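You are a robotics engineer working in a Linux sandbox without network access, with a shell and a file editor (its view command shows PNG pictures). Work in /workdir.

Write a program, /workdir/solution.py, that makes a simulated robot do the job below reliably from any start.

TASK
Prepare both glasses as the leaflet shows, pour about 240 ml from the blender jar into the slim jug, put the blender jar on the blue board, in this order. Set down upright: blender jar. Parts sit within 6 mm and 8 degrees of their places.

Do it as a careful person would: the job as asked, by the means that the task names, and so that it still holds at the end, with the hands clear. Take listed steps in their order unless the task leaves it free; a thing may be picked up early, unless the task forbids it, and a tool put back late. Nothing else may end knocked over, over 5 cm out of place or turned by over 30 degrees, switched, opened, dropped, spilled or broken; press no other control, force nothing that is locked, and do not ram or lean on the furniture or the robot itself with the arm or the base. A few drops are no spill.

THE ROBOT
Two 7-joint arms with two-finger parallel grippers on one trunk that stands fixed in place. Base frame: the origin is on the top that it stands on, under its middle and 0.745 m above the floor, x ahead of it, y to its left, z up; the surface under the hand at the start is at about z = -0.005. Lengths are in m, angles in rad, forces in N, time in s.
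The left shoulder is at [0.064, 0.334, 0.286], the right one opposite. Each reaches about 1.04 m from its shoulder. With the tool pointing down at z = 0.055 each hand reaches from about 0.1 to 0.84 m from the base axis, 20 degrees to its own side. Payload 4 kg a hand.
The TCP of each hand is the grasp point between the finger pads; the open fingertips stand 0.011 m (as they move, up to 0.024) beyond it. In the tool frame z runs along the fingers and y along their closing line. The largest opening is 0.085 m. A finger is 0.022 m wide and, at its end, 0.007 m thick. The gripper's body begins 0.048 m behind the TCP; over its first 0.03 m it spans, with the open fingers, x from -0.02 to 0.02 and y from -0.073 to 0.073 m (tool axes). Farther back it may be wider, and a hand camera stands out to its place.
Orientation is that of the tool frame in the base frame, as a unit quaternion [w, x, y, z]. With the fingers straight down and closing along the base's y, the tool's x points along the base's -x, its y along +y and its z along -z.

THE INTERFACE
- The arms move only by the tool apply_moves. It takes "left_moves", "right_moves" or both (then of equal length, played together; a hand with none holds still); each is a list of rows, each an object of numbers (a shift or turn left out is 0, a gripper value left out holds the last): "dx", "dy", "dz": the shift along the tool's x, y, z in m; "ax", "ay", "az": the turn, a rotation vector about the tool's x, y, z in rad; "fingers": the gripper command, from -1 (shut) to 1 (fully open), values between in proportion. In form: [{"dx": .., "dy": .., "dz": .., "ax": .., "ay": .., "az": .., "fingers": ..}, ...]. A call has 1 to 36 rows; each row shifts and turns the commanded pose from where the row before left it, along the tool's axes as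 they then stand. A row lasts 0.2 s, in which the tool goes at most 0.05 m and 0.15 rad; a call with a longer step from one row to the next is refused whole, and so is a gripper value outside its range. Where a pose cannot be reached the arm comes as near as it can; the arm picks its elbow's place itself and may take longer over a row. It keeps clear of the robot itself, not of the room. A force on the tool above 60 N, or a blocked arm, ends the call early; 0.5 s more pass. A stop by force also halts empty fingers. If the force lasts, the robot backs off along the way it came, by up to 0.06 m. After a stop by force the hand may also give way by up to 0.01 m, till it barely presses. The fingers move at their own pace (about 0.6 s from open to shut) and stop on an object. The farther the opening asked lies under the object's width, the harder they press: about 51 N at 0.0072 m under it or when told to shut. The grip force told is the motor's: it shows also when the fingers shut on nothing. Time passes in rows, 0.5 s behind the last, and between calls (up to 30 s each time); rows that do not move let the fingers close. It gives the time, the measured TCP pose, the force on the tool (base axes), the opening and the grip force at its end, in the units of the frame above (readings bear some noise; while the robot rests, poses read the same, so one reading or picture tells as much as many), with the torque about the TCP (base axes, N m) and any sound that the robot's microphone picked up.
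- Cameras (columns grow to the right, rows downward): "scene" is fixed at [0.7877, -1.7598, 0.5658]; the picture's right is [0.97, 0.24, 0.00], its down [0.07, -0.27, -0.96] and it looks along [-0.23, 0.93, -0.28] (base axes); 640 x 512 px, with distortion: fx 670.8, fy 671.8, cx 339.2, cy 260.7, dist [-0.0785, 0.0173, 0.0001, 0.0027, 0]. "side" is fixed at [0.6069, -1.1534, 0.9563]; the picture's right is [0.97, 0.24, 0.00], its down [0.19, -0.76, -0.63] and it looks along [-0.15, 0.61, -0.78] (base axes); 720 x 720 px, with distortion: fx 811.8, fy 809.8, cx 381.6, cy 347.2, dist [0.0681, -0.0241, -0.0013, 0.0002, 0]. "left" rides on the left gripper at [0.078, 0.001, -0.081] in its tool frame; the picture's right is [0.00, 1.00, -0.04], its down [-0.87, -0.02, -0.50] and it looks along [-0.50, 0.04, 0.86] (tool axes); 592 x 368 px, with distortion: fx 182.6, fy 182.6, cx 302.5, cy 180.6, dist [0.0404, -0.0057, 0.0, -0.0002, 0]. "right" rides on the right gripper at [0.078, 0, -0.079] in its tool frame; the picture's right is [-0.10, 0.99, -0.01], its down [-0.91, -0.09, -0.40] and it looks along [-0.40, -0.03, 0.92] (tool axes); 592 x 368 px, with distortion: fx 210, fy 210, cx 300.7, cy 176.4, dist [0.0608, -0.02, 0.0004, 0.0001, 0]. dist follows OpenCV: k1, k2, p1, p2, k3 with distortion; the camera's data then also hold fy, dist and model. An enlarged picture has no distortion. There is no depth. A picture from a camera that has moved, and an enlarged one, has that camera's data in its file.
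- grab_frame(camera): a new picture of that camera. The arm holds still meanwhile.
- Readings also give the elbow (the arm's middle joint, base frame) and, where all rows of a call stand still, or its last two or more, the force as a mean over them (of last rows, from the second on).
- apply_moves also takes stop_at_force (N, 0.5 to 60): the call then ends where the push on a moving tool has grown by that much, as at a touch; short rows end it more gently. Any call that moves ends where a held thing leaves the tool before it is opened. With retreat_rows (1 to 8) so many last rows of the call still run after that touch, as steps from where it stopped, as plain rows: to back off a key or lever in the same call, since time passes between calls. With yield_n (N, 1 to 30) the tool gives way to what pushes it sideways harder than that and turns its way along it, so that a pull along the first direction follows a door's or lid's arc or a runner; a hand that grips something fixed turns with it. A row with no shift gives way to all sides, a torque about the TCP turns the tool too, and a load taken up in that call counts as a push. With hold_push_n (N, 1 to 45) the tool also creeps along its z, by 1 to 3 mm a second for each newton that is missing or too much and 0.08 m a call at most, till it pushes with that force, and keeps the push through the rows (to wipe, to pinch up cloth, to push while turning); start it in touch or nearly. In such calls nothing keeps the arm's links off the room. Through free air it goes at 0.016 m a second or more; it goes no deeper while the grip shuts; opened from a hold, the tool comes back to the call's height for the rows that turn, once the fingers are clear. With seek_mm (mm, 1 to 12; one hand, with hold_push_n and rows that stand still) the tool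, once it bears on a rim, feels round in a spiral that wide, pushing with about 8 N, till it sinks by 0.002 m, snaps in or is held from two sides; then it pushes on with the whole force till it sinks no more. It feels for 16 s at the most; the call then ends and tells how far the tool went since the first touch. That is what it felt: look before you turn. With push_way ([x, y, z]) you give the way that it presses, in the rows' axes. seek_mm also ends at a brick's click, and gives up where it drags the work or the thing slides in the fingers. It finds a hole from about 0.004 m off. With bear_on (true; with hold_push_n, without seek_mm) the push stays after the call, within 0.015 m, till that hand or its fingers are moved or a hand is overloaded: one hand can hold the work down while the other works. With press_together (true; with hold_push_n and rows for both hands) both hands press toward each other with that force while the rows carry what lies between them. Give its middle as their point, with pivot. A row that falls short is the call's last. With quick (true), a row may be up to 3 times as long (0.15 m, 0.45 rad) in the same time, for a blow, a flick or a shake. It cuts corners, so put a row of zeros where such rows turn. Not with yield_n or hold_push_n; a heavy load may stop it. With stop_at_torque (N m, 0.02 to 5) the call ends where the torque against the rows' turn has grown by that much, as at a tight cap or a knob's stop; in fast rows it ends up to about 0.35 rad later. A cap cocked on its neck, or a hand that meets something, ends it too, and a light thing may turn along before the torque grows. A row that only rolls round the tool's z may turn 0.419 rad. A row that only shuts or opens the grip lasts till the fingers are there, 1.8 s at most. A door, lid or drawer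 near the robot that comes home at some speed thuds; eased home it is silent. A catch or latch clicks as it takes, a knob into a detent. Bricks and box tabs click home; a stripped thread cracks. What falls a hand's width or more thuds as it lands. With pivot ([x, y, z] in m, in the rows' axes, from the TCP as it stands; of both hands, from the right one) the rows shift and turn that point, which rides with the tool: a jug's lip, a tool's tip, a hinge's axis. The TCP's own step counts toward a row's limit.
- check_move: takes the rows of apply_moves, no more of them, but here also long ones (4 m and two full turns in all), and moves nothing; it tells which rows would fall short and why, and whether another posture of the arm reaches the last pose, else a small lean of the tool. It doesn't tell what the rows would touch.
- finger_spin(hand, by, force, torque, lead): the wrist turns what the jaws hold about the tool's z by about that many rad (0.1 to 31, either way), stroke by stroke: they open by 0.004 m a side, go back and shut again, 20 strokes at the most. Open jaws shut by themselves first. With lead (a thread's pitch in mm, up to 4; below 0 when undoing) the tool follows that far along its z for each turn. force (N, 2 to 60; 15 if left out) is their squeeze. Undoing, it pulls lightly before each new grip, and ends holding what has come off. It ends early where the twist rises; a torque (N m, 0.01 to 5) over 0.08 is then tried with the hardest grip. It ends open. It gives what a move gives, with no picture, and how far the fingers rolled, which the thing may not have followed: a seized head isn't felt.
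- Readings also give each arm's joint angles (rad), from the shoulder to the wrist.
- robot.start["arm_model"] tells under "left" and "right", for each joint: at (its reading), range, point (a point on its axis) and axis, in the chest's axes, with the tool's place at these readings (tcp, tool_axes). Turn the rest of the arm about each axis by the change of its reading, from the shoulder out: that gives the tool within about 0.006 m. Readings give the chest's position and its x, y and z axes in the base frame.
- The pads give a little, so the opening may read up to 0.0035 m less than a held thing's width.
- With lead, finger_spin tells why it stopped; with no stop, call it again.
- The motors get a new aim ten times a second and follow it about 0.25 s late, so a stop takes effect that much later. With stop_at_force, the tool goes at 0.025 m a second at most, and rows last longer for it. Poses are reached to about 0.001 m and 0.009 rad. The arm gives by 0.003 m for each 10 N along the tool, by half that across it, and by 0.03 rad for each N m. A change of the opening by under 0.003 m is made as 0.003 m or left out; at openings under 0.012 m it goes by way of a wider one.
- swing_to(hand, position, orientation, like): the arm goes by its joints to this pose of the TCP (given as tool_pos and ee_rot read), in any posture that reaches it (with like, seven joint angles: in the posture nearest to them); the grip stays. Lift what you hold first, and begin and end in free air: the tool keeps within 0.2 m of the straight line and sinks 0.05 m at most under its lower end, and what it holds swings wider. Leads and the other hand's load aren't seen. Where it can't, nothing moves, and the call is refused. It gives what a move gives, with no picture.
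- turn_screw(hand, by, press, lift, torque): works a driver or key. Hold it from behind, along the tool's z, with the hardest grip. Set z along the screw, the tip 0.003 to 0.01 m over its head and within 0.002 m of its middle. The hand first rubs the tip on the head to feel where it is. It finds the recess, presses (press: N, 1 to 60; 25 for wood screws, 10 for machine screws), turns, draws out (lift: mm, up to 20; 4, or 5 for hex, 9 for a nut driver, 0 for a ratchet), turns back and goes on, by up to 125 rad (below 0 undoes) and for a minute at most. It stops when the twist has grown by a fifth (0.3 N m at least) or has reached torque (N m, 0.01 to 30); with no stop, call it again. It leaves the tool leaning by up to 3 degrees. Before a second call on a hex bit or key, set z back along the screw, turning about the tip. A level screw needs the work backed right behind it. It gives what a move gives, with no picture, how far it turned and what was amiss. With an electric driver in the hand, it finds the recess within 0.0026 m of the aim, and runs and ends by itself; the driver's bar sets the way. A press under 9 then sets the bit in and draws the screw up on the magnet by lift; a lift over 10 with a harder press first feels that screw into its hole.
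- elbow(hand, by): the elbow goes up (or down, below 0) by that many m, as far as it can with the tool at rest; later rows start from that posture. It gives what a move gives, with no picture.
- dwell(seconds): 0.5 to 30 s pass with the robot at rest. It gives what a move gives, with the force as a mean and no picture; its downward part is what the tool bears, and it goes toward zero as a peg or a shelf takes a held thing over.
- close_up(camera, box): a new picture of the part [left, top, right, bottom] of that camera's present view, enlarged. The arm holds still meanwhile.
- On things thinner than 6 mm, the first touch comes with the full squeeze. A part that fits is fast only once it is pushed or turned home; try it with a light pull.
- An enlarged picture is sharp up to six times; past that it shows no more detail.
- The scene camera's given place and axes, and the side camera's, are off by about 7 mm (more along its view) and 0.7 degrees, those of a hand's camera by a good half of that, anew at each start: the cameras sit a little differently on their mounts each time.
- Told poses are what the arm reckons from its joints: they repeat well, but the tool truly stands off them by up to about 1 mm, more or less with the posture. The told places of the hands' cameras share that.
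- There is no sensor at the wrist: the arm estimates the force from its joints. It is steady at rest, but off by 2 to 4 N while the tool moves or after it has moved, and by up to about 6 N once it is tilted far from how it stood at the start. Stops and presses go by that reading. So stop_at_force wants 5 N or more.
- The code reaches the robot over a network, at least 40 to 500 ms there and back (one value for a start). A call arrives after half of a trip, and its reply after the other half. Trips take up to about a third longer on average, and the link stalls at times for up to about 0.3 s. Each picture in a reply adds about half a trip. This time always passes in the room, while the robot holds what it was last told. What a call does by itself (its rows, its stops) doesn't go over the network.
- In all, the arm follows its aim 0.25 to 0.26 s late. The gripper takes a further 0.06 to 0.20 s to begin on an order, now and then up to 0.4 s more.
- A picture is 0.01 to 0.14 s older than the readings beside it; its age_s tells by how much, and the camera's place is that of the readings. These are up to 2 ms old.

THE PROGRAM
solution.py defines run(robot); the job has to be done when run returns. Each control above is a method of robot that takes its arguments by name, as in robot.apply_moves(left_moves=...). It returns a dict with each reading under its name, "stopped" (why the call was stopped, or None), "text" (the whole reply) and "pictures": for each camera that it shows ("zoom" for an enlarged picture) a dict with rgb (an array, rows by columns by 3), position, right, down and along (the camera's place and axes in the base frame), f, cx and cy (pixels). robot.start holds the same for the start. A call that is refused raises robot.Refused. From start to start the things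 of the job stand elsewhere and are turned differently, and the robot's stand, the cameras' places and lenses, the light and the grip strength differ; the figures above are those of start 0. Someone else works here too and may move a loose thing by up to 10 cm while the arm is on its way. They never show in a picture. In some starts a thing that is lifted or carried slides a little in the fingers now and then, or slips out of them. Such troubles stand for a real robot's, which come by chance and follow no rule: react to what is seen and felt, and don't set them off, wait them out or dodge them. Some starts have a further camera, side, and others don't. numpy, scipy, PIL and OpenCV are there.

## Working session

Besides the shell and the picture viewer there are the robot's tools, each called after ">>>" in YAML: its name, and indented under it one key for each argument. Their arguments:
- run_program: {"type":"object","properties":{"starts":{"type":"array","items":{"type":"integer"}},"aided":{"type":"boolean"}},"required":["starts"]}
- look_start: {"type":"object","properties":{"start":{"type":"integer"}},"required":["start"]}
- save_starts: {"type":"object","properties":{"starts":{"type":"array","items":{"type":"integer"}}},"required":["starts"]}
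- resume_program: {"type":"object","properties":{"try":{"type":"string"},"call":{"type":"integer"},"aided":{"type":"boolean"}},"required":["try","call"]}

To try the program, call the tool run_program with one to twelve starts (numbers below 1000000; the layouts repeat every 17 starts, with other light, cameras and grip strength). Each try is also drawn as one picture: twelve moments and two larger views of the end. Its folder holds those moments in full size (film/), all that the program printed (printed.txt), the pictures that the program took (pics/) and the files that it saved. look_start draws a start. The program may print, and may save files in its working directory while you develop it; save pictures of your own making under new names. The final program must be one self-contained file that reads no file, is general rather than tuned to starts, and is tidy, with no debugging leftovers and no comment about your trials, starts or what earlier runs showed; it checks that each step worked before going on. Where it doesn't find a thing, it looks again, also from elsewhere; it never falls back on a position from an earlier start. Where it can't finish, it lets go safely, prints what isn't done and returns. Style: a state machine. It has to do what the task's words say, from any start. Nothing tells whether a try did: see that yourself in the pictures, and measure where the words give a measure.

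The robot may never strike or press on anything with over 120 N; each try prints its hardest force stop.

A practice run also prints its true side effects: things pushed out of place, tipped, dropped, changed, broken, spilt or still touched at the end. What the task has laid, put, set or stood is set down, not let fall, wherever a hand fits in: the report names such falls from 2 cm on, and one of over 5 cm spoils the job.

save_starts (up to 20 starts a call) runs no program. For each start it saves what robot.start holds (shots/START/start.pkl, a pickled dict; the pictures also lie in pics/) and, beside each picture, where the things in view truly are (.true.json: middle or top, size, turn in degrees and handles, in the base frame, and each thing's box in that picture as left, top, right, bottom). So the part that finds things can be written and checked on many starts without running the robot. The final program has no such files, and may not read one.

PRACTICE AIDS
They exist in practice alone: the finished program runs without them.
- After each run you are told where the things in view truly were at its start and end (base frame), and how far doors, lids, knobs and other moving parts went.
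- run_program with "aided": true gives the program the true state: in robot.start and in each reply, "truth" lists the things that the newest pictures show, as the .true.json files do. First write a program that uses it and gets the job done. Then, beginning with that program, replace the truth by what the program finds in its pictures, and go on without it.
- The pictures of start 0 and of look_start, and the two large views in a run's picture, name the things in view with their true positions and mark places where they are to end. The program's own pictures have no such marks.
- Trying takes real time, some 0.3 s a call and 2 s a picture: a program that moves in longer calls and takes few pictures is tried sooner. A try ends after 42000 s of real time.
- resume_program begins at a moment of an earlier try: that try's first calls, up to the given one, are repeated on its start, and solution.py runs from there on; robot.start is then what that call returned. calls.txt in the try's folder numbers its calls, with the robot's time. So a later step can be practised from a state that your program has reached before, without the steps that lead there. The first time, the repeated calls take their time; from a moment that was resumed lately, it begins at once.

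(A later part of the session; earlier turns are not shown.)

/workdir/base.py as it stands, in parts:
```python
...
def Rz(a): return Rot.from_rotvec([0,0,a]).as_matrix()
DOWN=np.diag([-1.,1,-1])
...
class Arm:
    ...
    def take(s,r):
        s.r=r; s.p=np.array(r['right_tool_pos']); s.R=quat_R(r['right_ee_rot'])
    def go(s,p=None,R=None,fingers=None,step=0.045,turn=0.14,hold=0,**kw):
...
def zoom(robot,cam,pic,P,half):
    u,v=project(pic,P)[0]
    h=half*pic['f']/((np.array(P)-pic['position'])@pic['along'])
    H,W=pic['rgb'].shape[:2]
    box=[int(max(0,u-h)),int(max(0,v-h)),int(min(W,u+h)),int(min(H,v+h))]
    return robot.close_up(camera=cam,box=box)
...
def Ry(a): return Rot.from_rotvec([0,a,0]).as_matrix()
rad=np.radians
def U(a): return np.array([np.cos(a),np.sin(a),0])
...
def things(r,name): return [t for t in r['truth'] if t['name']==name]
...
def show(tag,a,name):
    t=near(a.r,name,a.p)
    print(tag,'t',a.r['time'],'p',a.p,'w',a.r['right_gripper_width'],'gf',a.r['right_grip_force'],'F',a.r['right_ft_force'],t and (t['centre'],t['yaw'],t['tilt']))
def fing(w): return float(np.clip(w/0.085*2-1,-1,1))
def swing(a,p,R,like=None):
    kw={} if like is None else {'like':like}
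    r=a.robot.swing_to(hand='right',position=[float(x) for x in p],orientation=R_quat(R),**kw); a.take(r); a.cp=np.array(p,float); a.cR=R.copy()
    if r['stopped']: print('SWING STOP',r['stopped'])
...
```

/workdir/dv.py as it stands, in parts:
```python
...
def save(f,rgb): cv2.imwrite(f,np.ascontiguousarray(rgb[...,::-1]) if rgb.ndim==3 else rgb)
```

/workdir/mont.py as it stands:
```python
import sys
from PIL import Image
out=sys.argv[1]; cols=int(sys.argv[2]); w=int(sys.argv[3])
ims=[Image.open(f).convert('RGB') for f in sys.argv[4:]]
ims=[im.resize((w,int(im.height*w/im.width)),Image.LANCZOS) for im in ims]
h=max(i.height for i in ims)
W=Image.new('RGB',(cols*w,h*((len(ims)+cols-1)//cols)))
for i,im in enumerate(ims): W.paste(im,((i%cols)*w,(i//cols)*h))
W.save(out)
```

>>> run_program:
  starts: [0]
  aided: true

```text
start 0: the program ran to its end; ended at 252 s after 134 calls; force stops 0; side effects: spilled 228 ml or g; something was spilt; picture: runs/005_start0/film.png
truly, at the start (base frame, m): teak glass stand middle [0.495, -0.567, 0.015], turned -46.0 degrees; steel glass saucer middle [0.329, -0.613, 0.016], turned 149.0 degrees; juice glass middle [0.403, -0.371, 0.046], turned -48.0 degrees; big ice cube middle [0.431, -0.733, 0.026], turned 97.0 degrees; lime wheel middle [0.266, -0.385, 0.043], turned -136.0 degrees; steel glass saucer middle [0.242, -0.499, 0.016], turned 26.0 degrees; juice glass middle [0.576, -0.788, 0.046], turned -6.0 degrees; big ice cube middle [0.502, -0.741, 0.026], turned 24.0 degrees; lime wheel middle [0.312, -0.34, 0.043], turned -136.0 degrees; blender jar middle [0.702, -0.66, 0.064], turned 172.0 degrees; slim jug middle [0.622, -0.522, 0.075], turned 143.0 degrees; blue board middle [0.481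, -0.581, 0.001], turned -46.0 degrees; basket middle [0.441, 0.072, 0.01], turned 134.0 degrees; napkin middle [0.29, -0.076, 0.01], its own corners [[0.307, -0.128, -0.004], [0.215, -0.087, 0.018], [0.233, -0.087, 0.009], [0.383, -0.077, -0.004]], 29% lying open; juice leaflet middle [0.642, -0.266, 0.128], turned -38.0 degrees
truly, at the end (base frame, m): teak glass stand middle [0.495, -0.567, 0.015], turned -46.0 degrees; steel glass saucer middle [0.329, -0.613, 0.016], turned 149.0 degrees; juice glass middle [0.403, -0.371, 0.046], turned -48.0 degrees; big ice cube middle [0.434, -0.737, 0.026], turned 101.0 degrees; lime wheel middle [0.266, -0.385, 0.043], turned -136.0 degrees; steel glass saucer middle [0.242, -0.499, 0.016], turned 26.0 degrees; juice glass middle [0.576, -0.788, 0.046], turned -6.0 degrees; big ice cube middle [0.502, -0.741, 0.026], turned 24.0 degrees; lime wheel middle [0.312, -0.341, 0.043], turned -136.0 degrees; blender jar middle [0.689, -0.655, 0.064], turned 167.0 degrees; slim jug middle [0.622, -0.522, 0.075], turned 143.0 degrees; blue board middle [0.481, -0.581, 0.001], turned -46.0 degrees; mango sweet middle [0.837, -0.571, 0.041], turned 136.0 degrees; mango sweet middle [0.878, -0.62, 0.046], turned 93.0 degrees; oval ice dish middle [0.467, -0.735, 0.013], turned -5.0 degrees; mango sweet middle [0.899, -0.523, 0.041], turned 132.0 degrees
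truly, parts that move: yellow sweet box inner wall turns from 90 (shut) to 0 (open) degrees: 0 at the start, 0 to 0 on the way, 0 at the end; yellow sweet box right front ear turns from 90 (shut) to 0 (open) degrees: -0 at the start, -0 to -0 on the way, -0 at the end
ilt 30 t 175.2 p [ 0.7278 -0.63    0.2167] w 0.0128 gf 50.6 F [0.6, -0.4, -4.0] ([0.722, -0.622, 0.145], -51.0, 31)
[0.52, -0.25, -3.93] [-0.11, 0.16, -0.17] []
tilt 33 t 179.8 p [ 0.7248 -0.6267  0.2212] w 0.0128 gf 50.3 F [1.1, 0.0, -4.8] ([0.723, -0.623, 0.148], -52.0, 36)
[0.43, -0.16, -4.69] [-0.32, 0.09, -0.12] []
tilt 36 t 184.4 p [ 0.7224 -0.6226  0.2266] w 0.0128 gf 50.8 F [0.7, 0.9, -4.1] ([0.723, -0.622, 0.153], -52.0, 39)
[0.81, 0.88, -4.01] [-0.17, 0.29, -0.26] []
tilt 40 t 189.4 p [ 0.7189 -0.6189  0.2327] w 0.0128 gf 50.5 F [-1.0, -0.3, -3.5] ([0.723, -0.623, 0.16], -52.0, 43)
[0.45, -0.08, -3.44] [-0.12, 0.26, -0.14] []
tilt 44 t 194.3 p [ 0.7158 -0.6158  0.2379] w 0.0128 gf 51.1 F [-0.5, -0.9, -4.6] ([0.722, -0.623, 0.165], -52.0, 47)
[-0.52, -0.86, -4.57] [-0.17, 0.16, -0.09] []
tilt 48 t 199.1 p [ 0.7123 -0.611   0.2429] w 0.0128 gf 51.0 F [-0.6, -0.5, -4.0] ([0.722, -0.623, 0.171], -52.0, 51)
[-0.7, -0.72, -4.17] [-0.16, 0.17, -0.1] []
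tilt 52 t 203.9 p [ 0.709  -0.607   0.2475] w 0.0128 gf 50.8 F [0.2, 0.1, -4.9] ([0.722, -0.623, 0.177], -52.0, 55)
[0.24, 0.07, -4.62] [-0.27, 0.36, -0.31] []
tilt 56 t 208.7 p [ 0.7057 -0.6023  0.2512] w 0.0128 gf 51.3 F [0.6, -0.6, -2.9] ([0.722, -0.622, 0.182], -52.0, 59)
[0.42, -0.74, -2.73] [-0.02, 0.32, -0.02] []
tilt 59 t 213.3 p [ 0.7022 -0.5985  0.2551] w 0.0128 gf 50.2 F [0.1, -0.1, -2.9] ([0.721, -0.621, 0.188], -52.0, 62)
[-0.02, -0.03, -3.17] [-0.11, 0.2, -0.21] []
tilt 62 t 217.9 p [ 0.6993 -0.5955  0.2581] w 0.0128 gf 51.1 F [0.1, -1.1, -4.7] ([0.72, -0.62, 0.192], -52.0, 65)
[0.05, -1.08, -4.65] [-0.4, 0.18, -0.17] []
tilt 65 t 222.5 p [ 0.6965 -0.5914  0.2596] w 0.0128 gf 50.6 F [0.2, 0.8, -3.2] ([0.719, -0.619, 0.196], -52.0, 68)
[0.17, 0.79, -3.02] [-0.24, 0.32, -0.3] []
tilt 68 t 228.2 p [ 0.694  -0.5872  0.2623] w 0.0128 gf 50.6 F [0.7, 0.7, -1.7] ([0.719, -0.617, 0.201], -53.0, 71)
[0.41, 0.17, -2.91] [-0.05, 0.41, -0.2] []
STOP stopped in row 6 (right hand): the force on the tool changed by as much as was asked; the commanded pose now lies on the row's line, as far along as the tool got
down t 248.9 p [ 0.6482 -0.6456  0.1244] w 0.0128 gf 51.2 F [1.6, 1.1, -1.1] ([0.691, -0.655, 0.066], 167.0, 3)
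left t 252.2 p [ 0.6488 -0.6455  0.2229] w 0.0403 gf 0.0 F [1.6, 1.1, 1.4] ([0.689, -0.655, 0.064], 167.0, 0)
[{'name': 'slim jug', 'centre': [0.622, -0.522, 0.075], 'size': [0.107, 0.068, 0.136], 'yaw': 143.0, 'tilt': 0, 'foot_top_z': [0.007, 0.143], 'handles': [[0.587, -0.495, 0.085]]}]
```

```bash
cd /workdir; head -54 runs/005_start0/printed.txt | cut -c1-170; p=runs/005_start0/pics; ls $p | grep png | tr '\n' ' '; L=($(ls $p/*zoom.png)); python3 mont.py tmp/m.png 3 520 ${L[0]} ${L[1]} ${L[2]} ${L[12]} ${L[20]} ${L[30]}
```

```text
at 0.018 0.029 t 13.8 p [ 0.4306 -0.7329  0.0468] w 0.0499 gf 0.0 F [0.3, 0.2, 0.2] ([0.431, -0.733, 0.026], 97.0, 0)
grip t 15.5 p [ 0.4308 -0.7329  0.0469] w 0.0326 gf 19.5 F [1.0, 0.0, 0.7] ([0.431, -0.733, 0.026], 97.0, 0)
lift t 16.7 p [ 0.4313 -0.7327  0.0569] w 0.0326 gf 19.1 F [1.2, 0.7, 1.4] ([0.431, -0.733, 0.036], 97.0, 0)
hold t 23.4 p [ 0.4313 -0.7327  0.0568] w 0.0326 gf 19.2 F [1.2, 0.7, 1.4] ([0.431, -0.733, 0.036], 97.0, 0)
hold t 30.0 p [ 0.4313 -0.7327  0.0568] w 0.0326 gf 19.9 F [1.2, 0.7, 1.3] ([0.431, -0.733, 0.036], 97.0, 0)
open t 32.2 p [ 0.4315 -0.7326  0.0476] w 0.0499 gf 0.0 F [0.2, 0.8, 0.7] ([0.431, -0.733, 0.026], 98.0, 0)
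at 0.015 0.029 t 35.3 p [ 0.4308 -0.7334  0.0497] w 0.0499 gf 0.1 F [1.1, 0.5, 1.4] ([0.431, -0.733, 0.026], 98.0, 0)
grip t 36.4 p [ 0.4308 -0.7334  0.0496] w 0.0326 gf 19.7 F [1.2, 0.7, 1.5] ([0.431, -0.733, 0.026], 98.0, 0)
lift t 37.6 p [ 0.4315 -0.7328  0.0596] w 0.0326 gf 19.3 F [0.3, 0.9, 1.3] ([0.431, -0.732, 0.036], 98.0, 0)
hold t 44.2 p [ 0.4315 -0.7328  0.0595] w 0.0326 gf 19.5 F [0.3, 0.8, 1.2] ([0.431, -0.732, 0.036], 98.0, 0)
hold t 50.8 p [ 0.4315 -0.7328  0.0595] w 0.0326 gf 19.1 F [0.4, 0.8, 1.2] ([0.431, -0.732, 0.036], 98.0, 0)
open t 53.0 p [ 0.4315 -0.733   0.0506] w 0.0496 gf 0.1 F [-1.0, -0.6, 0.0] ([0.431, -0.732, 0.026], 99.0, 0)
at 0.015 0.02 t 56.1 p [ 0.4308 -0.7315  0.0504] w 0.0496 gf 0.1 F [0.7, 0.1, -1.3] ([0.431, -0.732, 0.026], 99.0, 0)
grip t 57.3 p [ 0.4309 -0.7316  0.0507] w 0.0326 gf 50.9 F [0.8, 0.1, -0.6] ([0.431, -0.733, 0.026], 99.0, 0)
lift t 58.5 p [ 0.4309 -0.7322  0.0597] w 0.0326 gf 50.7 F [2.2, -0.6, 0.8] ([0.431, -0.733, 0.035], 99.0, 0)
hold t 65.1 p [ 0.4309 -0.7321  0.0597] w 0.0326 gf 51.1 F [2.2, -0.5, 0.8] ([0.431, -0.733, 0.035], 99.0, 0)
hold t 71.8 p [ 0.4309 -0.7321  0.0597] w 0.0326 gf 51.0 F [2.3, -0.6, 0.8] ([0.431, -0.733, 0.035], 99.0, 0)
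open t 74.2 p [ 0.4312 -0.7316  0.0517] w 0.0506 gf 0.0 F [2.6, 1.2, 1.6] ([0.431, -0.733, 0.026], 100.0, 0)
at 0.012 0.029 t 77.2 p [ 0.4313 -0.7327  0.0534] w 0.0506 gf 0.0 F [1.6, 0.0, 1.7] ([0.431, -0.733, 0.026], 100.0, 0)
grip t 78.5 p [ 0.4313 -0.7328  0.0536] w 0.0323 gf 18.8 F [0.5, 0.3, 1.1] ([0.431, -0.733, 0.026], 101.0, 0)
lift t 79.7 p [ 0.4312 -0.7329  0.0628] w 0.0323 gf 18.6 F [0.8, 0.3, 1.2] ([0.431, -0.733, 0.035], 101.0, 0)
hold t 86.3 p [ 0.4312 -0.7329  0.0629] w 0.0323 gf 18.8 F [0.8, 0.3, 1.3] ([0.431, -0.733, 0.035], 101.0, 0)
hold t 93.0 p [ 0.4312 -0.7329  0.0629] w 0.0323 gf 18.6 F [0.8, 0.3, 1.3] ([0.431, -0.733, 0.035], 101.0, 0)
open t 95.2 p [ 0.4315 -0.7335  0.0543] w 0.0506 gf 0.2 F [0.2, 0.1, 0.1] ([0.432, -0.734, 0.026], 101.0, 0)
at 0.01 0.029 t 98.0 p [ 0.4326 -0.7344  0.0555] w 0.0506 gf 0.1 F [1.3, 0.8, 1.9] ([0.432, -0.734, 0.026], 101.0, 0)
grip t 99.2 p [ 0.4328 -0.7347  0.0578] w 0.0317 gf 17.0 F [1.6, -0.5, 4.4] ([0.433, -0.734, 0.027], 101.0, 3)
STOP stopped in row 3 (right hand): the held thing left the tool; the commanded pose is now the measured one
lift t 100.3 p [ 0.4322 -0.7336  0.0651] w 0.0272 gf 0.1 F [1.2, 0.5, -0.3] ([0.437, -0.735, 0.026], 101.0, 0)
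hold t 106.9 p [ 0.4322 -0.7338  0.0653] w 0.0272 gf 0.1 F [1.3, 0.4, -0.4] ([0.437, -0.735, 0.026], 101.0, 0)
hold t 113.5 p [ 0.4322 -0.7338  0.0653] w 0.0272 gf 0.0 F [1.2, 0.3, -0.4] ([0.437, -0.735, 0.026], 101.0, 0)
open t 116.6 p [ 0.434  -0.7362  0.0624] w 0.0506 gf 0.0 F [1.3, 0.2, 0.0] ([0.434, -0.737, 0.026], 101.0, 0)
grip t 126.1 p [ 0.6509 -0.6532  0.101 ] w 0.0128 gf 51.0 F [-0.1, 0.2, 1.2] ([0.702, -0.66, 0.064], 173.0, 0)
lift t 128.9 p [ 0.6506 -0.6529  0.1302] w 0.0128 gf 50.8 F [0.9, 0.1, -5.2] ([0.695, -0.659, 0.073], 172.0, 0)
time: 128.9
left_tool_pos: [0.4566, -0.0575, 0.393]
left_ee_rot: [0.0, 0.0, 1.0, 0.0]
left_ft_force: [-0.4, 0.0, 0.2]
left_mean force: [-0.43, 0.01, 0.25]
left_wrist_torque: [-0.06, -0.11, 0.05]
left_gripper_width: 0.0851
left_grip_force: 0.1
left_joint angles: [0.747, 0.637, -0.07, 0.684, 0.042, 1.822, 2.349]
left_elbow: [0.247, 0.164, 0.624]
right_tool_pos: [0.6506, -0.6529, 0.1302]
right_ee_rot: [0.0, 0.997, -0.071, 0.001]
right_ft_force: [0.9, 0.1, -5.2]
right_mean force: [1.16, 0.2, -4.89]
right_wrist_torque: [-0.17, 0.54, -0.13]
right_gripper_width: 0.0128
right_grip_force: 50.8
right_joint angles: [-0.501, 1.042, 0.005, 0.716, -0.005, 1.382, 0.363]
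right_elbow: [0.3761, -0.5091, 0.498]
right joints allow a turn about the tool's z of: [3.665, -2.967]
chest position: [-0.0, 0.0001, 0.2857]
000_left.png 000_right.png 000_scene.png 000_side.png 063_zoom.png 067_zoom.png 068_right.png 085_zoom.png 088_zoom.png 090_zoom.png 092_zoom.png 094_zoom.png 097_zoom.png 099_zoom.png 101_zoom.png 103_zoom.png 106_zoom.png 108_zoom.png 110_zoom.png 112_zoom.png 115_zoom.png 117_zoom.png 119_zoom.png 121_zoom.png 123_zoom.png 126_zoom.png 128_zoom.png 130_zoom.png 132_zoom.png 134_zoom.png 137_zoom.png 139_zoom.png 141_zoom.png 143_zoom.png 145_zoom.png 148_zoom.png 150_zoom.png 163_zoom.png 
```

View /workdir/tmp/m.png

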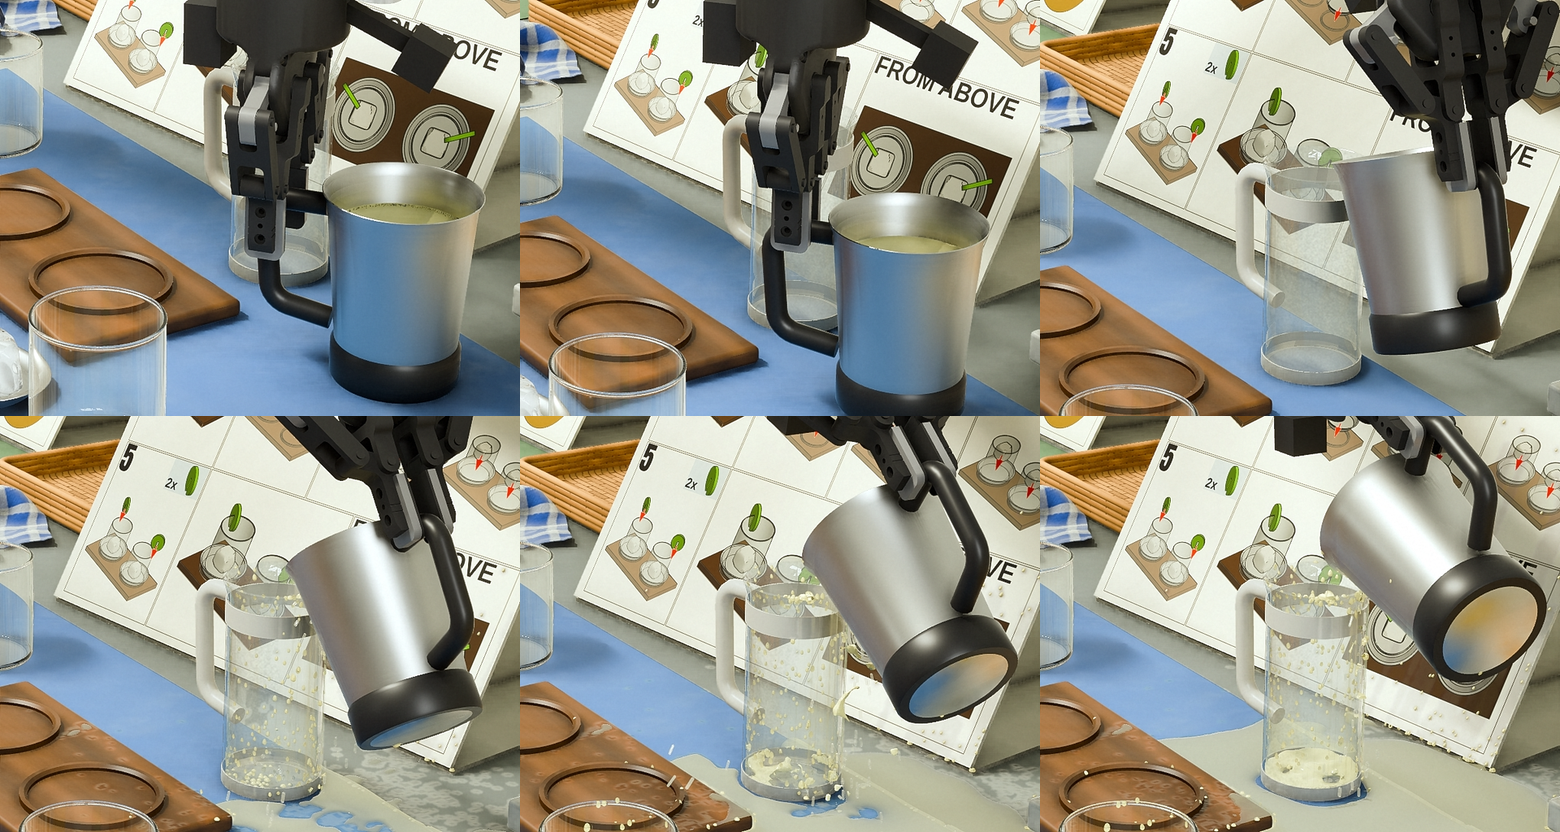

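```bash
cd /workdir; p=runs/005_start0/pics; python3 mont.py tmp/m.png 3 520 $p/121_zoom.png $p/126_zoom.png $p/130_zoom.png $p/139_zoom.png $p/163_zoom.png $p/068_right.png; sed -n 56,64p runs/005_start0/printed.txt | cut -c1-150
cat base.py > solution.py; cat >> solution.py <<'E'
def run(robot):
    st=robot.start; P=st['pictures']; a=Arm(robot)
    stand=things(st,'teak glass stand')[0]; sy=rad(stand['yaw']); z0=stand['foot_top_z'][0]
    swing(a,[0.40,-0.5,0.3],Rz(rad(150))@DOWN,[-0.47,0.19,0,1.67,0,1.28,0])
    def rel(tag):
        j=things(a.r,'blender jar')[0]; d=Rz(h).T@(np.array(j['centre'])-a.p); e=Rz(h).T@(np.array(j['handles'][0])-a.p)
        print(tag,a.r['time'],'z %.4f'%a.p[2],'c',(d*1000).round(),'h',(e*1000).round(),'tilt',j['tilt'],'foot',j['foot_top_z'][0],'w',a.r['right_gripper_width'],a.r['right_ft_force'][2])
    for r,z,b in ((0.072,0.094,0),(0.078,0.085,0),(0.072,0.094,40),(0.077,0.075,30),(0.068,0.098,0),(0.076,0.095,-20)):
        j=things(a.r,'blender jar')[0]; h=rad(j['yaw']); J=np.array([*j['centre'][:2],z0])-0.0205*U(h)
        g=J+Rz(h)@np.array([r,0,z]); R=Rz(h)@Ry(rad(b))@DOWN
        print('GRIP',r,z,b)
        a.go(g+Z*0.12,R,fingers=fing(0.04))
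        a.go(g-R[:,2]*0.05); a.go(g,stop_at_force=10,hold=2)
        a.go(fingers=-1); rel('grip')
        for k in range(3):
            a.go(a.cp+Z*0.008,step=0.004); rel('lift')
        a.take(robot.dwell(seconds=5)); rel('hold')
        zoom(robot,'scene',P['scene'],J+Z*0.1,0.12)
        a.go(a.cp-Z*0.03,step=0.002,stop_at_force=7); rel('down')
        a.go(fingers=fing(0.04)); a.go(a.cp-R[:,2]*0.05); a.go(a.cp+Z*0.08)
E
```

```text
hold t 135.9 p [ 0.6507 -0.6529  0.1301] w 0.0128 gf 50.7 F [0.9, 0.0, -5.3] ([0.695, -0.659, 0.073], 172.0, 0)
turned t 155.2 p [ 0.7344 -0.6724  0.1407] w 0.0128 gf 50.8 F [1.8, -0.2, -4.5] ([0.713, -0.646, 0.077], -52.0, 11)
[-0.281, 1.26, 1.129, 0.38, -1.011, 1.532, 2.869]
near t 157.3 p [ 0.7502 -0.6582  0.1885] w 0.0128 gf 50.6 F [2.0, -0.2, -4.3] ([0.733, -0.636, 0.122], -52.0, 16)
tilt 20 t 160.2 p [ 0.7351 -0.6383  0.1975] w 0.0128 gf 51.2 F [0.6, 0.6, -4.5] ([0.722, -0.621, 0.129], -52.0, 20)
[1.01, 0.76, -3.9] [-0.31, 0.05, 0.01] []
tilt 24 t 165.2 p [ 0.7325 -0.6353  0.2057] w 0.0128 gf 51.0 F [-0.2, 1.3, -5.2] ([0.722, -0.622, 0.136], -51.0, 24)
[1.03, -0.34, -3.91] [-0.24, 0.12, 0.03] []
tilt 27 t 169.8 p [ 0.7304 -0.6326  0.2113] w 0.0128 gf 50.6 F [1.4, -0.3, -4.8] ([0.722, -0.622, 0.14], -52.0, 28)
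```

View /workdir/tmp/m.png

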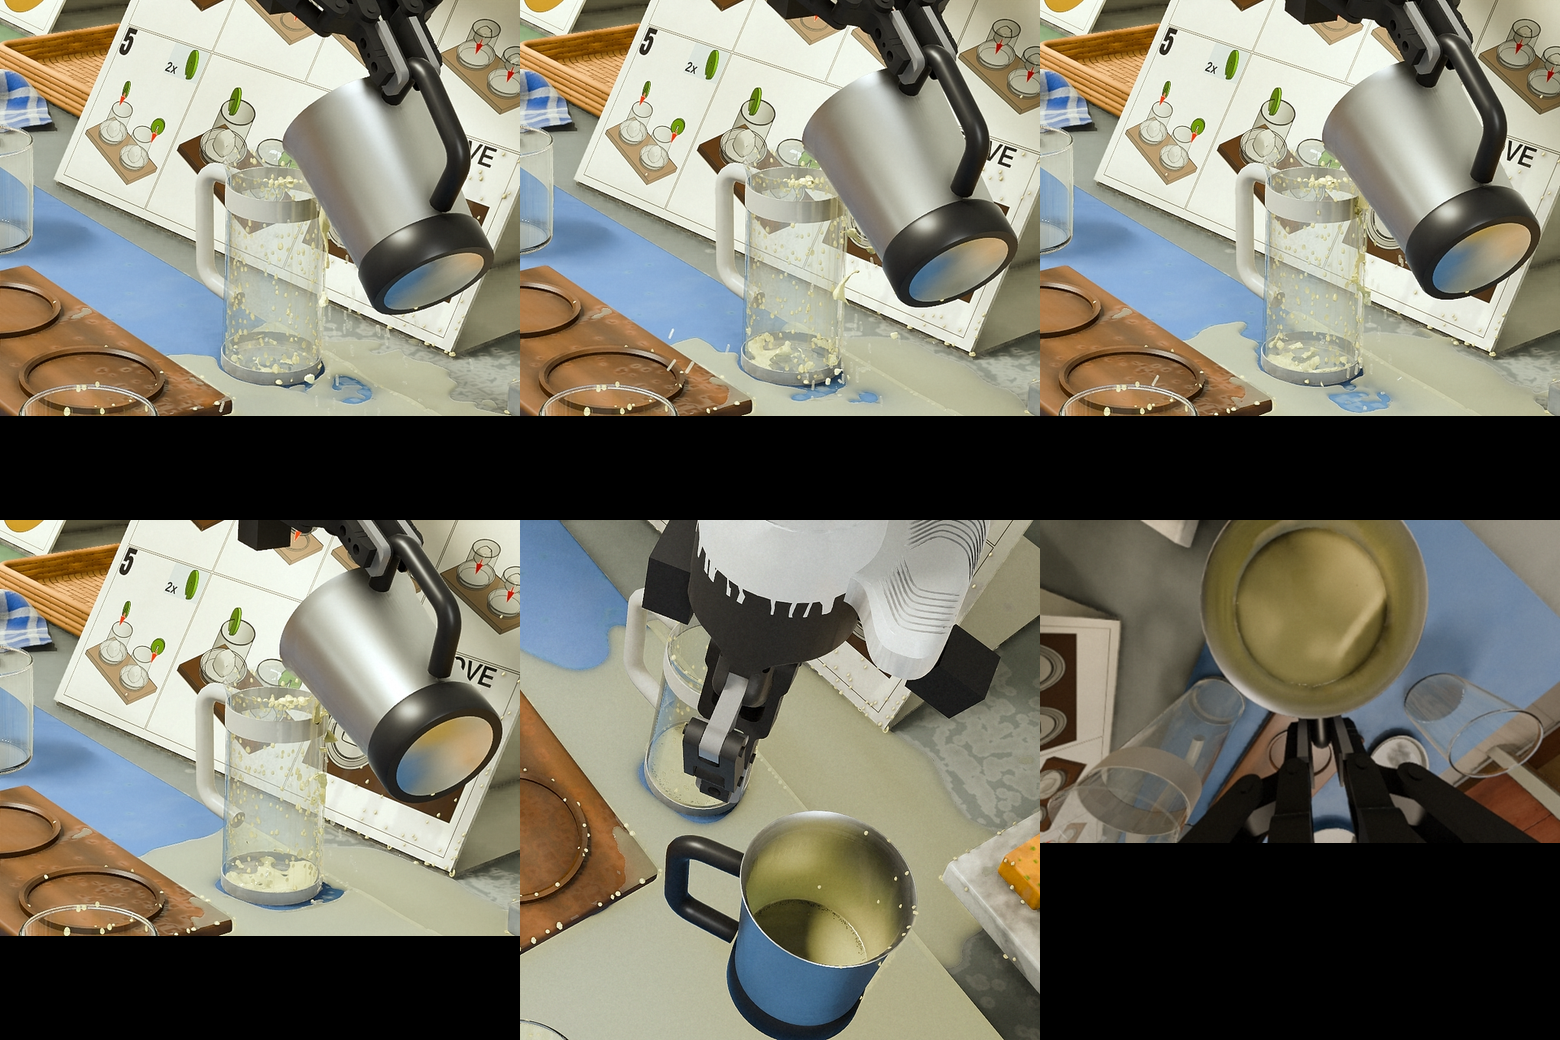

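>>> run_program:
  starts: [0]
  aided: true

```text
start 0: the program ran to its end; ended at 153 s after 79 calls; force stops 0; side effects: none; picture: runs/006_start0/film.png
truly, at the start (base frame, m): teak glass stand middle [0.495, -0.567, 0.015], turned -46.0 degrees; steel glass saucer middle [0.329, -0.613, 0.016], turned 149.0 degrees; juice glass middle [0.403, -0.371, 0.046], turned -48.0 degrees; big ice cube middle [0.431, -0.733, 0.026], turned 97.0 degrees; lime wheel middle [0.266, -0.385, 0.043], turned -136.0 degrees; steel glass saucer middle [0.242, -0.499, 0.016], turned 26.0 degrees; juice glass middle [0.576, -0.788, 0.046], turned -6.0 degrees; big ice cube middle [0.502, -0.741, 0.026], turned 24.0 degrees; lime wheel middle [0.312, -0.34, 0.043], turned -136.0 degrees; blender jar middle [0.702, -0.66, 0.064], turned 172.0 degrees; slim jug middle [0.622, -0.522, 0.075], turned 143.0 degrees; blue board middle [0.481, -0.581, 0.001], turned -46.0 degrees; basket middle [0.441, 0.072, 0.01], turned 134.0 degrees; napkin middle [0.29, -0.076, 0.01], its own corners [[0.307, -0.128, -0.004], [0.215, -0.087, 0.018], [0.233, -0.087, 0.009], [0.383, -0.077, -0.004]], 29% lying open; juice leaflet middle [0.642, -0.266, 0.128], turned -38.0 degrees
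truly, at the end (base frame, m): teak glass stand middle [0.495, -0.567, 0.015], turned -46.0 degrees; steel glass saucer middle [0.329, -0.613, 0.016], turned 149.0 degrees; juice glass middle [0.403, -0.371, 0.046], turned -48.0 degrees; big ice cube middle [0.431, -0.733, 0.026], turned 97.0 degrees; lime wheel middle [0.266, -0.385, 0.043], turned -136.0 degrees; steel glass saucer middle [0.242, -0.499, 0.016], turned 26.0 degrees; juice glass middle [0.576, -0.788, 0.046], turned -6.0 degrees; big ice cube middle [0.502, -0.741, 0.026], turned 24.0 degrees; lime wheel middle [0.312, -0.341, 0.043], turned -136.0 degrees; blender jar middle [0.694, -0.66, 0.064], turned 173.0 degrees; slim jug middle [0.622, -0.522, 0.075], turned 143.0 degrees; blue board middle [0.481, -0.581, 0.001], turned -46.0 degrees; mango sweet middle [0.837, -0.571, 0.041], turned 136.0 degrees; oval ice dish middle [0.467, -0.735, 0.013], turned -5.0 degrees; mango sweet middle [0.878, -0.62, 0.046], turned 93.0 degrees; mango sweet middle [0.899, -0.523, 0.041], turned 132.0 degrees
-52.   0. -37.] h [  5.   0. -27.] tilt 0 foot 0.023 w 0.0125 -6.0
lift 65.9 z 0.1236 c [-52.   1. -37.] h [  5.   0. -28.] tilt 0 foot 0.03 w 0.0125 -6.1
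hold 71.5 z 0.1234 c [-52.   0. -36.] h [  5.   0. -27.] tilt 0 foot 0.03 w 0.0125 -6.1
STOP stopped in row 15 (right hand): the force on the tool changed by as much as was asked; the commanded pose now lies on the row's line, as far along as the tool got
down 75.3 z 0.1000 c [-52.   0. -36.] h [  4.  -0. -27.] tilt 0 foot 0.007 w 0.0125 -0.9
GRIP 0.077 0.075 30
grip 85.1 z 0.0817 c [-57.  -0. -18.] h [-1. -1. -9.] tilt 0 foot 0.007 w 0.0128 0.1
lift 86.1 z 0.0874 c [-56.  -0. -19.] h [-1. -0. -8.] tilt 1 foot 0.011 w 0.0128 -6.8
lift 87.7 z 0.0979 c [-57.   0. -18.] h [-0.  0. -9.] tilt 0 foot 0.023 w 0.0128 -5.5
lift 88.9 z 0.1055 c [-57.  -0. -19.] h [-0. -0. -8.] tilt 1 foot 0.03 w 0.0128 -4.6
hold 94.5 z 0.1056 c [-57.  -0. -19.] h [-0. -0. -9.] tilt 1 foot 0.029 w 0.0128 -4.6
STOP stopped in row 15 (right hand): the force on the tool changed by as much as was asked; the commanded pose now lies on the row's line, as far along as the tool got
down 98.4 z 0.0819 c [-57.   0. -18.] h [-1.  0. -9.] tilt 0 foot 0.007 w 0.0128 -2.6
GRIP 0.068 0.098 0
grip 109.0 z 0.1050 c [-47.   1. -41.] h [ 10.   1. -32.] tilt 0 foot 0.007 w 0.0128 0.6
lift 110.2 z 0.1100 c [-46.  -0. -42.] h [ 10.  -0. -32.] tilt 1 foot 0.01 w 0.0128 -6.6
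lift 112.4 z 0.1208 c [-44.  -0. -48.] h [ 11.  -0. -32.] tilt 6 foot 0.01 w 0.0128 -2.7
lift 113.6 z 0.1296 c [-43.  -0. -48.] h [ 11.  -0. -33.] tilt 6 foot 0.019 w 0.0128 -4.2
hold 119.3 z 0.1294 c [-43.   0. -47.] h [ 11.  -0. -32.] tilt 6 foot 0.018 w 0.0128 -4.4
STOP stopped in row 11 (right hand): the force on the tool changed by as much as was asked; the commanded pose now lies on the row's line, as far along as the tool got
down 122.2 z 0.1160 c [-44.  -0. -48.] h [ 11.   0. -33.] tilt 6 foot 0.006 w 0.0128 -2.7
GRIP 0.076 0.095 -20
grip 132.9 z 0.1849 c [ -34.    2. -121.] h [  22.    2. -112.] tilt 0 foot 0.007 w 0.0 1.0
lift 134.2 z 0.1926 c [ -37.    2. -129.] h [  20.    2. -120.] tilt 0 foot 0.007 w 0.0 -0.5
lift 135.4 z 0.1999 c [ -39.    1. -136.] h [  17.    1. -127.] tilt 0 foot 0.007 w 0.0 0.1
lift 136.6 z 0.2077 c [ -41.    1. -144.] h [  15.    1. -135.] tilt 0 foot 0.007 w 0.0 0.8
hold 142.2 z 0.2074 c [ -41.    1. -143.] h [  15.    1. -134.] tilt 0 foot 0.007 w 0.0 1.1
down 146.0 z 0.1790 c [ -31.    1. -115.] h [  25.    1. -106.] tilt 0 foot 0.007 w 0.0 1.2
```

```bash
cd /workdir; grep -v STOP runs/006_start0/printed.txt | head -21 | cut -c1-170
```

```text
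GRIP 0.072 0.094 0
grip 16.0 z 0.1008 c [-52.   0. -37.] h [  5.  -0. -28.] tilt 0 foot 0.007 w 0.0128 2.5
lift 17.2 z 0.1068 c [-51.   0. -38.] h [  5.   0. -28.] tilt 1 foot 0.011 w 0.0128 -5.0
lift 18.4 z 0.1170 c [-51.  -0. -38.] h [  4.  -0. -28.] tilt 0 foot 0.023 w 0.0128 -4.0
lift 19.6 z 0.1249 c [-52.  -0. -38.] h [  5.   0. -28.] tilt 0 foot 0.03 w 0.0128 -4.8
hold 25.2 z 0.1246 c [-52.  -1. -38.] h [  4.   0. -28.] tilt 0 foot 0.03 w 0.0128 -4.8
down 29.2 z 0.1012 c [-52.  -0. -37.] h [  4.   1. -28.] tilt 0 foot 0.007 w 0.0128 -1.9
GRIP 0.078 0.085 0
grip 38.7 z 0.0918 c [-57.   0. -28.] h [ -1.   0. -19.] tilt 0 foot 0.007 w 0.0128 1.3
lift 39.7 z 0.0979 c [-57.   0. -29.] h [ -0.   0. -19.] tilt 1 foot 0.011 w 0.0128 -3.6
lift 40.9 z 0.1079 c [-57.   0. -29.] h [ -1.   0. -19.] tilt 0 foot 0.022 w 0.0128 -3.9
lift 42.1 z 0.1163 c [-57.   0. -28.] h [ -1.   0. -19.] tilt 0 foot 0.031 w 0.0128 -4.8
hold 47.7 z 0.1156 c [-57.   1. -29.] h [ -0.  -0. -19.] tilt 1 foot 0.03 w 0.0128 -4.2
down 51.6 z 0.0921 c [-57.   0. -28.] h [ -1.  -0. -19.] tilt 0 foot 0.007 w 0.0128 -1.4
GRIP 0.072 0.094 40
grip 62.2 z 0.1003 c [-51.  -0. -36.] h [  5.  -0. -27.] tilt 0 foot 0.007 w 0.0125 0.7
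lift 63.5 z 0.1065 c [-51.   0. -37.] h [  5.   0. -27.] tilt 1 foot 0.012 w 0.0125 -6.1
lift 64.7 z 0.1162 c [-52.   0. -37.] h [  5.   0. -27.] tilt 0 foot 0.023 w 0.0125 -6.0
lift 65.9 z 0.1236 c [-52.   1. -37.] h [  5.   0. -28.] tilt 0 foot 0.03 w 0.0125 -6.1
hold 71.5 z 0.1234 c [-52.   0. -36.] h [  5.   0. -27.] tilt 0 foot 0.03 w 0.0125 -6.1
down 75.3 z 0.1000 c [-52.   0. -36.] h [  4.  -0. -27.] tilt 0 foot 0.007 w 0.0125 -0.9
```

```bash
cd /workdir; cat base.py > solution.py; cat >> solution.py <<'E'
def run(robot):
    st=robot.start; P=st['pictures']; a=Arm(robot)
    stand=things(st,'teak glass stand')[0]; sy=rad(stand['yaw']); z0=stand['foot_top_z'][0]
    swing(a,[0.40,-0.5,0.3],Rz(rad(150))@DOWN,[-0.47,0.19,0,1.67,0,1.28,0])
    j=things(st,'blender jar')[0]; h=rad(j['yaw']); J=np.array([*j['centre'][:2],z0])-0.0205*U(h)
    g=things(st,'slim jug')[0]; G=np.array([*g['centre'][:2],z0])-0.0195*U(rad(g['yaw']))
    g0=np.array([0.074,0,0.075]); B=Ry(rad(30))@DOWN
    def rel(tag):
        j=things(a.r,'blender jar')[0]; RJ=a.R@B.T; d=RJ.T@(np.array(j['centre'])-a.p); e=RJ.T@(np.array(j['handles'][0])-a.p)
        print(tag,a.r['time'],'c',(d*1000).round(),'h',(e*1000).round(),'tilt',j['tilt'],a.r['right_ft_force'][2],[l for l in a.r['text'].split('\n') if not l.startswith(('left','right','time','chest'))],{k:v for k,v in j.items() if k not in ('name','centre','size','yaw','tilt','foot_top_z','handles')})
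    R=Rz(h)@B
    a.go(J+Rz(h)@g0+Z*0.12,R,fingers=fing(0.04))
    a.go(J+Rz(h)@g0-R[:,2]*0.06); a.go(J+Rz(h)@g0,stop_at_force=10,hold=2)
    a.go(fingers=-1); rel('grip')
    a.go(a.cp+Z*0.03,step=0.004,hold=3); rel('lift'); robot.grab_frame(camera='right')
    hh=rad(215)
    lip=np.array([-0.045,0,0.113])
    def pose(th,up,back):
        RJ=Rz(hh)@Ry(-rad(th)); L=G+Z*(0.136+up)+U(hh)*back
        return L+RJ@(g0-lip),RJ@B
    a.go(G+U(rad(260))*0.13+Z*0.05+Rz(rad(200))@g0,Rz(rad(200))@B,step=0.012,turn=0.06)
    a.go(*pose(15,0.045,0.05),step=0.012,turn=0.04); rel('near')
    for th,turn in ((22,.012),(26,.012),(30,.012),(34,.012),(40,.012),(46,.012),(48,.003),(55,.03),(60,.012),(62,.003),(65,.012)):
        up=np.interp(th,[20,35,70],[0.045,0.04,0.02]); back=max(0.010,0.034+0.008/np.cos(rad(th+5))-up*np.tan(rad(th+5)))
        a.go(*pose(th,up,back),step=0.004,turn=turn); rel('tilt %d %.3f'%(th,back))
        zoom(robot,'scene',P['scene'],G+Z*0.10,0.115)
        if th in (34,46,60): robot.grab_frame(camera='right')
        a.take(robot.dwell(seconds=1.5))
        zoom(robot,'scene',P['scene'],G+Z*0.10,0.115)
    a.take(robot.dwell(seconds=6)); zoom(robot,'scene',P['scene'],G+Z*0.10,0.115)
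    a.go(*pose(45,0.035,0.015),turn=0.05); a.go(*pose(15,0.045,0.05),turn=0.05)
    a.go(G+U(rad(260))*0.13+Z*0.05+Rz(rad(200))@g0,Rz(rad(200))@B,step=0.012,turn=0.06)
    zoom(robot,'scene',P['scene'],G+Z*0.07,0.085)
    a.go(J+Z*0.03+Rz(h)@g0,R,step=0.015)
    a.go(a.cp-Z*0.035,step=0.002,stop_at_force=6); rel('down')
    a.go(fingers=fing(0.04)); a.go(a.cp+Z*0.1); show('left',a,'blender jar'); print(things(a.r,'slim jug'))
    zoom(robot,'side',P['side'],(J+G)/2+Z*0.1,0.14)
E
```

```text
(no output)
```

>>> run_program:
  starts: [0]
  aided: true

```text
start 0: the program ran to its end; ended at 100 s after 67 calls; force stops 0; side effects: spilled 21 ml or g; something was spilt; picture: runs/007_start0/film.png
truly, at the start (base frame, m): teak glass stand middle [0.495, -0.567, 0.015], turned -46.0 degrees; steel glass saucer middle [0.329, -0.613, 0.016], turned 149.0 degrees; juice glass middle [0.403, -0.371, 0.046], turned -48.0 degrees; big ice cube middle [0.431, -0.733, 0.026], turned 97.0 degrees; lime wheel middle [0.266, -0.385, 0.043], turned -136.0 degrees; steel glass saucer middle [0.242, -0.499, 0.016], turned 26.0 degrees; juice glass middle [0.576, -0.788, 0.046], turned -6.0 degrees; big ice cube middle [0.502, -0.741, 0.026], turned 24.0 degrees; lime wheel middle [0.312, -0.34, 0.043], turned -136.0 degrees; blender jar middle [0.702, -0.66, 0.064], turned 172.0 degrees; slim jug middle [0.622, -0.522, 0.075], turned 143.0 degrees; blue board middle [0.481, -0.581, 0.001], turned -46.0 degrees; basket middle [0.441, 0.072, 0.01], turned 134.0 degrees; napkin middle [0.29, -0.076, 0.01], its own corners [[0.307, -0.128, -0.004], [0.215, -0.087, 0.018], [0.233, -0.087, 0.009], [0.383, -0.077, -0.004]], 29% lying open; juice leaflet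 middle [0.642, -0.266, 0.128], turned -38.0 degrees
truly, at the end (base frame, m): teak glass stand middle [0.495, -0.567, 0.015], turned -46.0 degrees; steel glass saucer middle [0.329, -0.613, 0.016], turned 149.0 degrees; juice glass middle [0.403, -0.371, 0.046], turned -48.0 degrees; big ice cube middle [0.431, -0.733, 0.026], turned 97.0 degrees; lime wheel middle [0.266, -0.385, 0.043], turned -136.0 degrees; steel glass saucer middle [0.242, -0.499, 0.016], turned 26.0 degrees; juice glass middle [0.576, -0.788, 0.046], turned -6.0 degrees; big ice cube middle [0.502, -0.741, 0.026], turned 24.0 degrees; lime wheel middle [0.312, -0.34, 0.043], turned -136.0 degrees; blender jar middle [0.699, -0.66, 0.064], turned 172.0 degrees; slim jug middle [0.622, -0.522, 0.075], turned 143.0 degrees; blue board middle [0.481, -0.581, 0.001], turned -46.0 degrees; mango sweet middle [0.837, -0.571, 0.041], turned 136.0 degrees; oval ice dish middle [0.467, -0.735, 0.013], turned -5.0 degrees; mango sweet middle [0.878, -0.62, 0.046], turned 93.0 degrees; mango sweet middle [0.899, -0.523, 0.041], turned 132.0 degrees
truly, parts that move: yellow sweet box right front ear turns from 90 (shut) to 0 (open) degrees: -0 at the start, -0 to -0 on the way, -0 at the end
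grip 16.0 c [-53.  -0. -18.] h [ 3. -0. -9.] tilt 0 1.8 [] {}
lift 18.9 c [-54.   0. -18.] h [ 3.  0. -8.] tilt 0 -5.2 [] {}
near 24.4 c [-54.  -1. -18.] h [ 3. -0. -9.] tilt 15 -5.4 [] {}
tilt 22 0.020 27.2 c [-53.  -1. -18.] h [ 3.  1. -8.] tilt 22 -4.4 [] {}
tilt 26 0.017 31.5 c [-53.  -0. -18.] h [ 3. -0. -9.] tilt 26 -4.7 [] {}
tilt 30 0.015 35.8 c [-53.   0. -18.] h [ 3.  0. -9.] tilt 30 -4.5 [] {}
tilt 34 0.012 40.2 c [-53.  -1. -18.] h [ 3. -0. -8.] tilt 34 -3.4 [] {}
tilt 40 0.010 45.2 c [-54.   0. -18.] h [ 3.  1. -9.] tilt 40 -2.8 [] {}
tilt 46 0.010 50.1 c [-53.   0. -18.] h [ 3.  0. -8.] tilt 46 -4.0 [] {}
tilt 48 0.010 56.0 c [-53.  -0. -17.] h [ 3.  0. -8.] tilt 48 -5.1 [] {}
tilt 55 0.010 60.1 c [-54.  -0. -18.] h [ 3. -0. -8.] tilt 55 -2.2 [] {}
tilt 60 0.010 64.8 c [-54.   0. -18.] h [ 3. -0. -8.] tilt 60 -2.1 [] {}
tilt 62 0.010 70.5 c [-53.  -0. -17.] h [ 3.  0. -8.] tilt 63 -2.7 [] {}
tilt 65 0.010 74.6 c [-53.  -0. -18.] h [ 3.  1. -8.] tilt 65 -0.8 [] {}
STOP stopped in row 16 (right hand): the force on the tool changed by as much as was asked; the commanded pose now lies on the row's line, as far along as the tool got
down 97.4 c [-53.  -0. -21.] h [ 3.  1. -8.] tilt 3 -0.5 ["stopped in row 16 (right hand): the force on the tool changed by as much as was asked; the commanded pose now lies on the row's line, as far along as the tool got"] {}
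left t 100.0 p [ 0.6501 -0.6535  0.187 ] w 0.0397 gf 0.0 F [0.3, 1.1, 0.3] ([0.699, -0.66, 0.064], 172.0, 0)
[{'name': 'slim jug', 'centre': [0.622, -0.522, 0.075], 'size': [0.107, 0.068, 0.136], 'yaw': 143.0, 'tilt': 0, 'foot_top_z': [0.007, 0.143], 'handles': [[0.587, -0.495, 0.085]]}]
```

```bash
cd /workdir; cat > strip.py <<'E'
import sys
from PIL import Image
out=sys.argv[1]; cols=int(sys.argv[2]); box=eval(sys.argv[3]); sc=float(sys.argv[4])
ims=[Image.open(f).convert('RGB').crop(box) for f in sys.argv[5:]]
ims=[im.resize((int(im.width*sc),int(im.height*sc)),Image.LANCZOS) for im in ims]
w,h=ims[0].size
W=Image.new('RGB',(cols*w,h*((len(ims)+cols-1)//cols)))
for i,im in enumerate(ims): W.paste(im,((i%cols)*w,(i//cols)*h))
W.save(out)
E
p=runs/007_start0/pics; python3 strip.py tmp/m.png 7 "(150,20,430,512)" 0.85 $(ls $p/*zoom.png | sed -n 3,23p)
```

```text
(no output)
```

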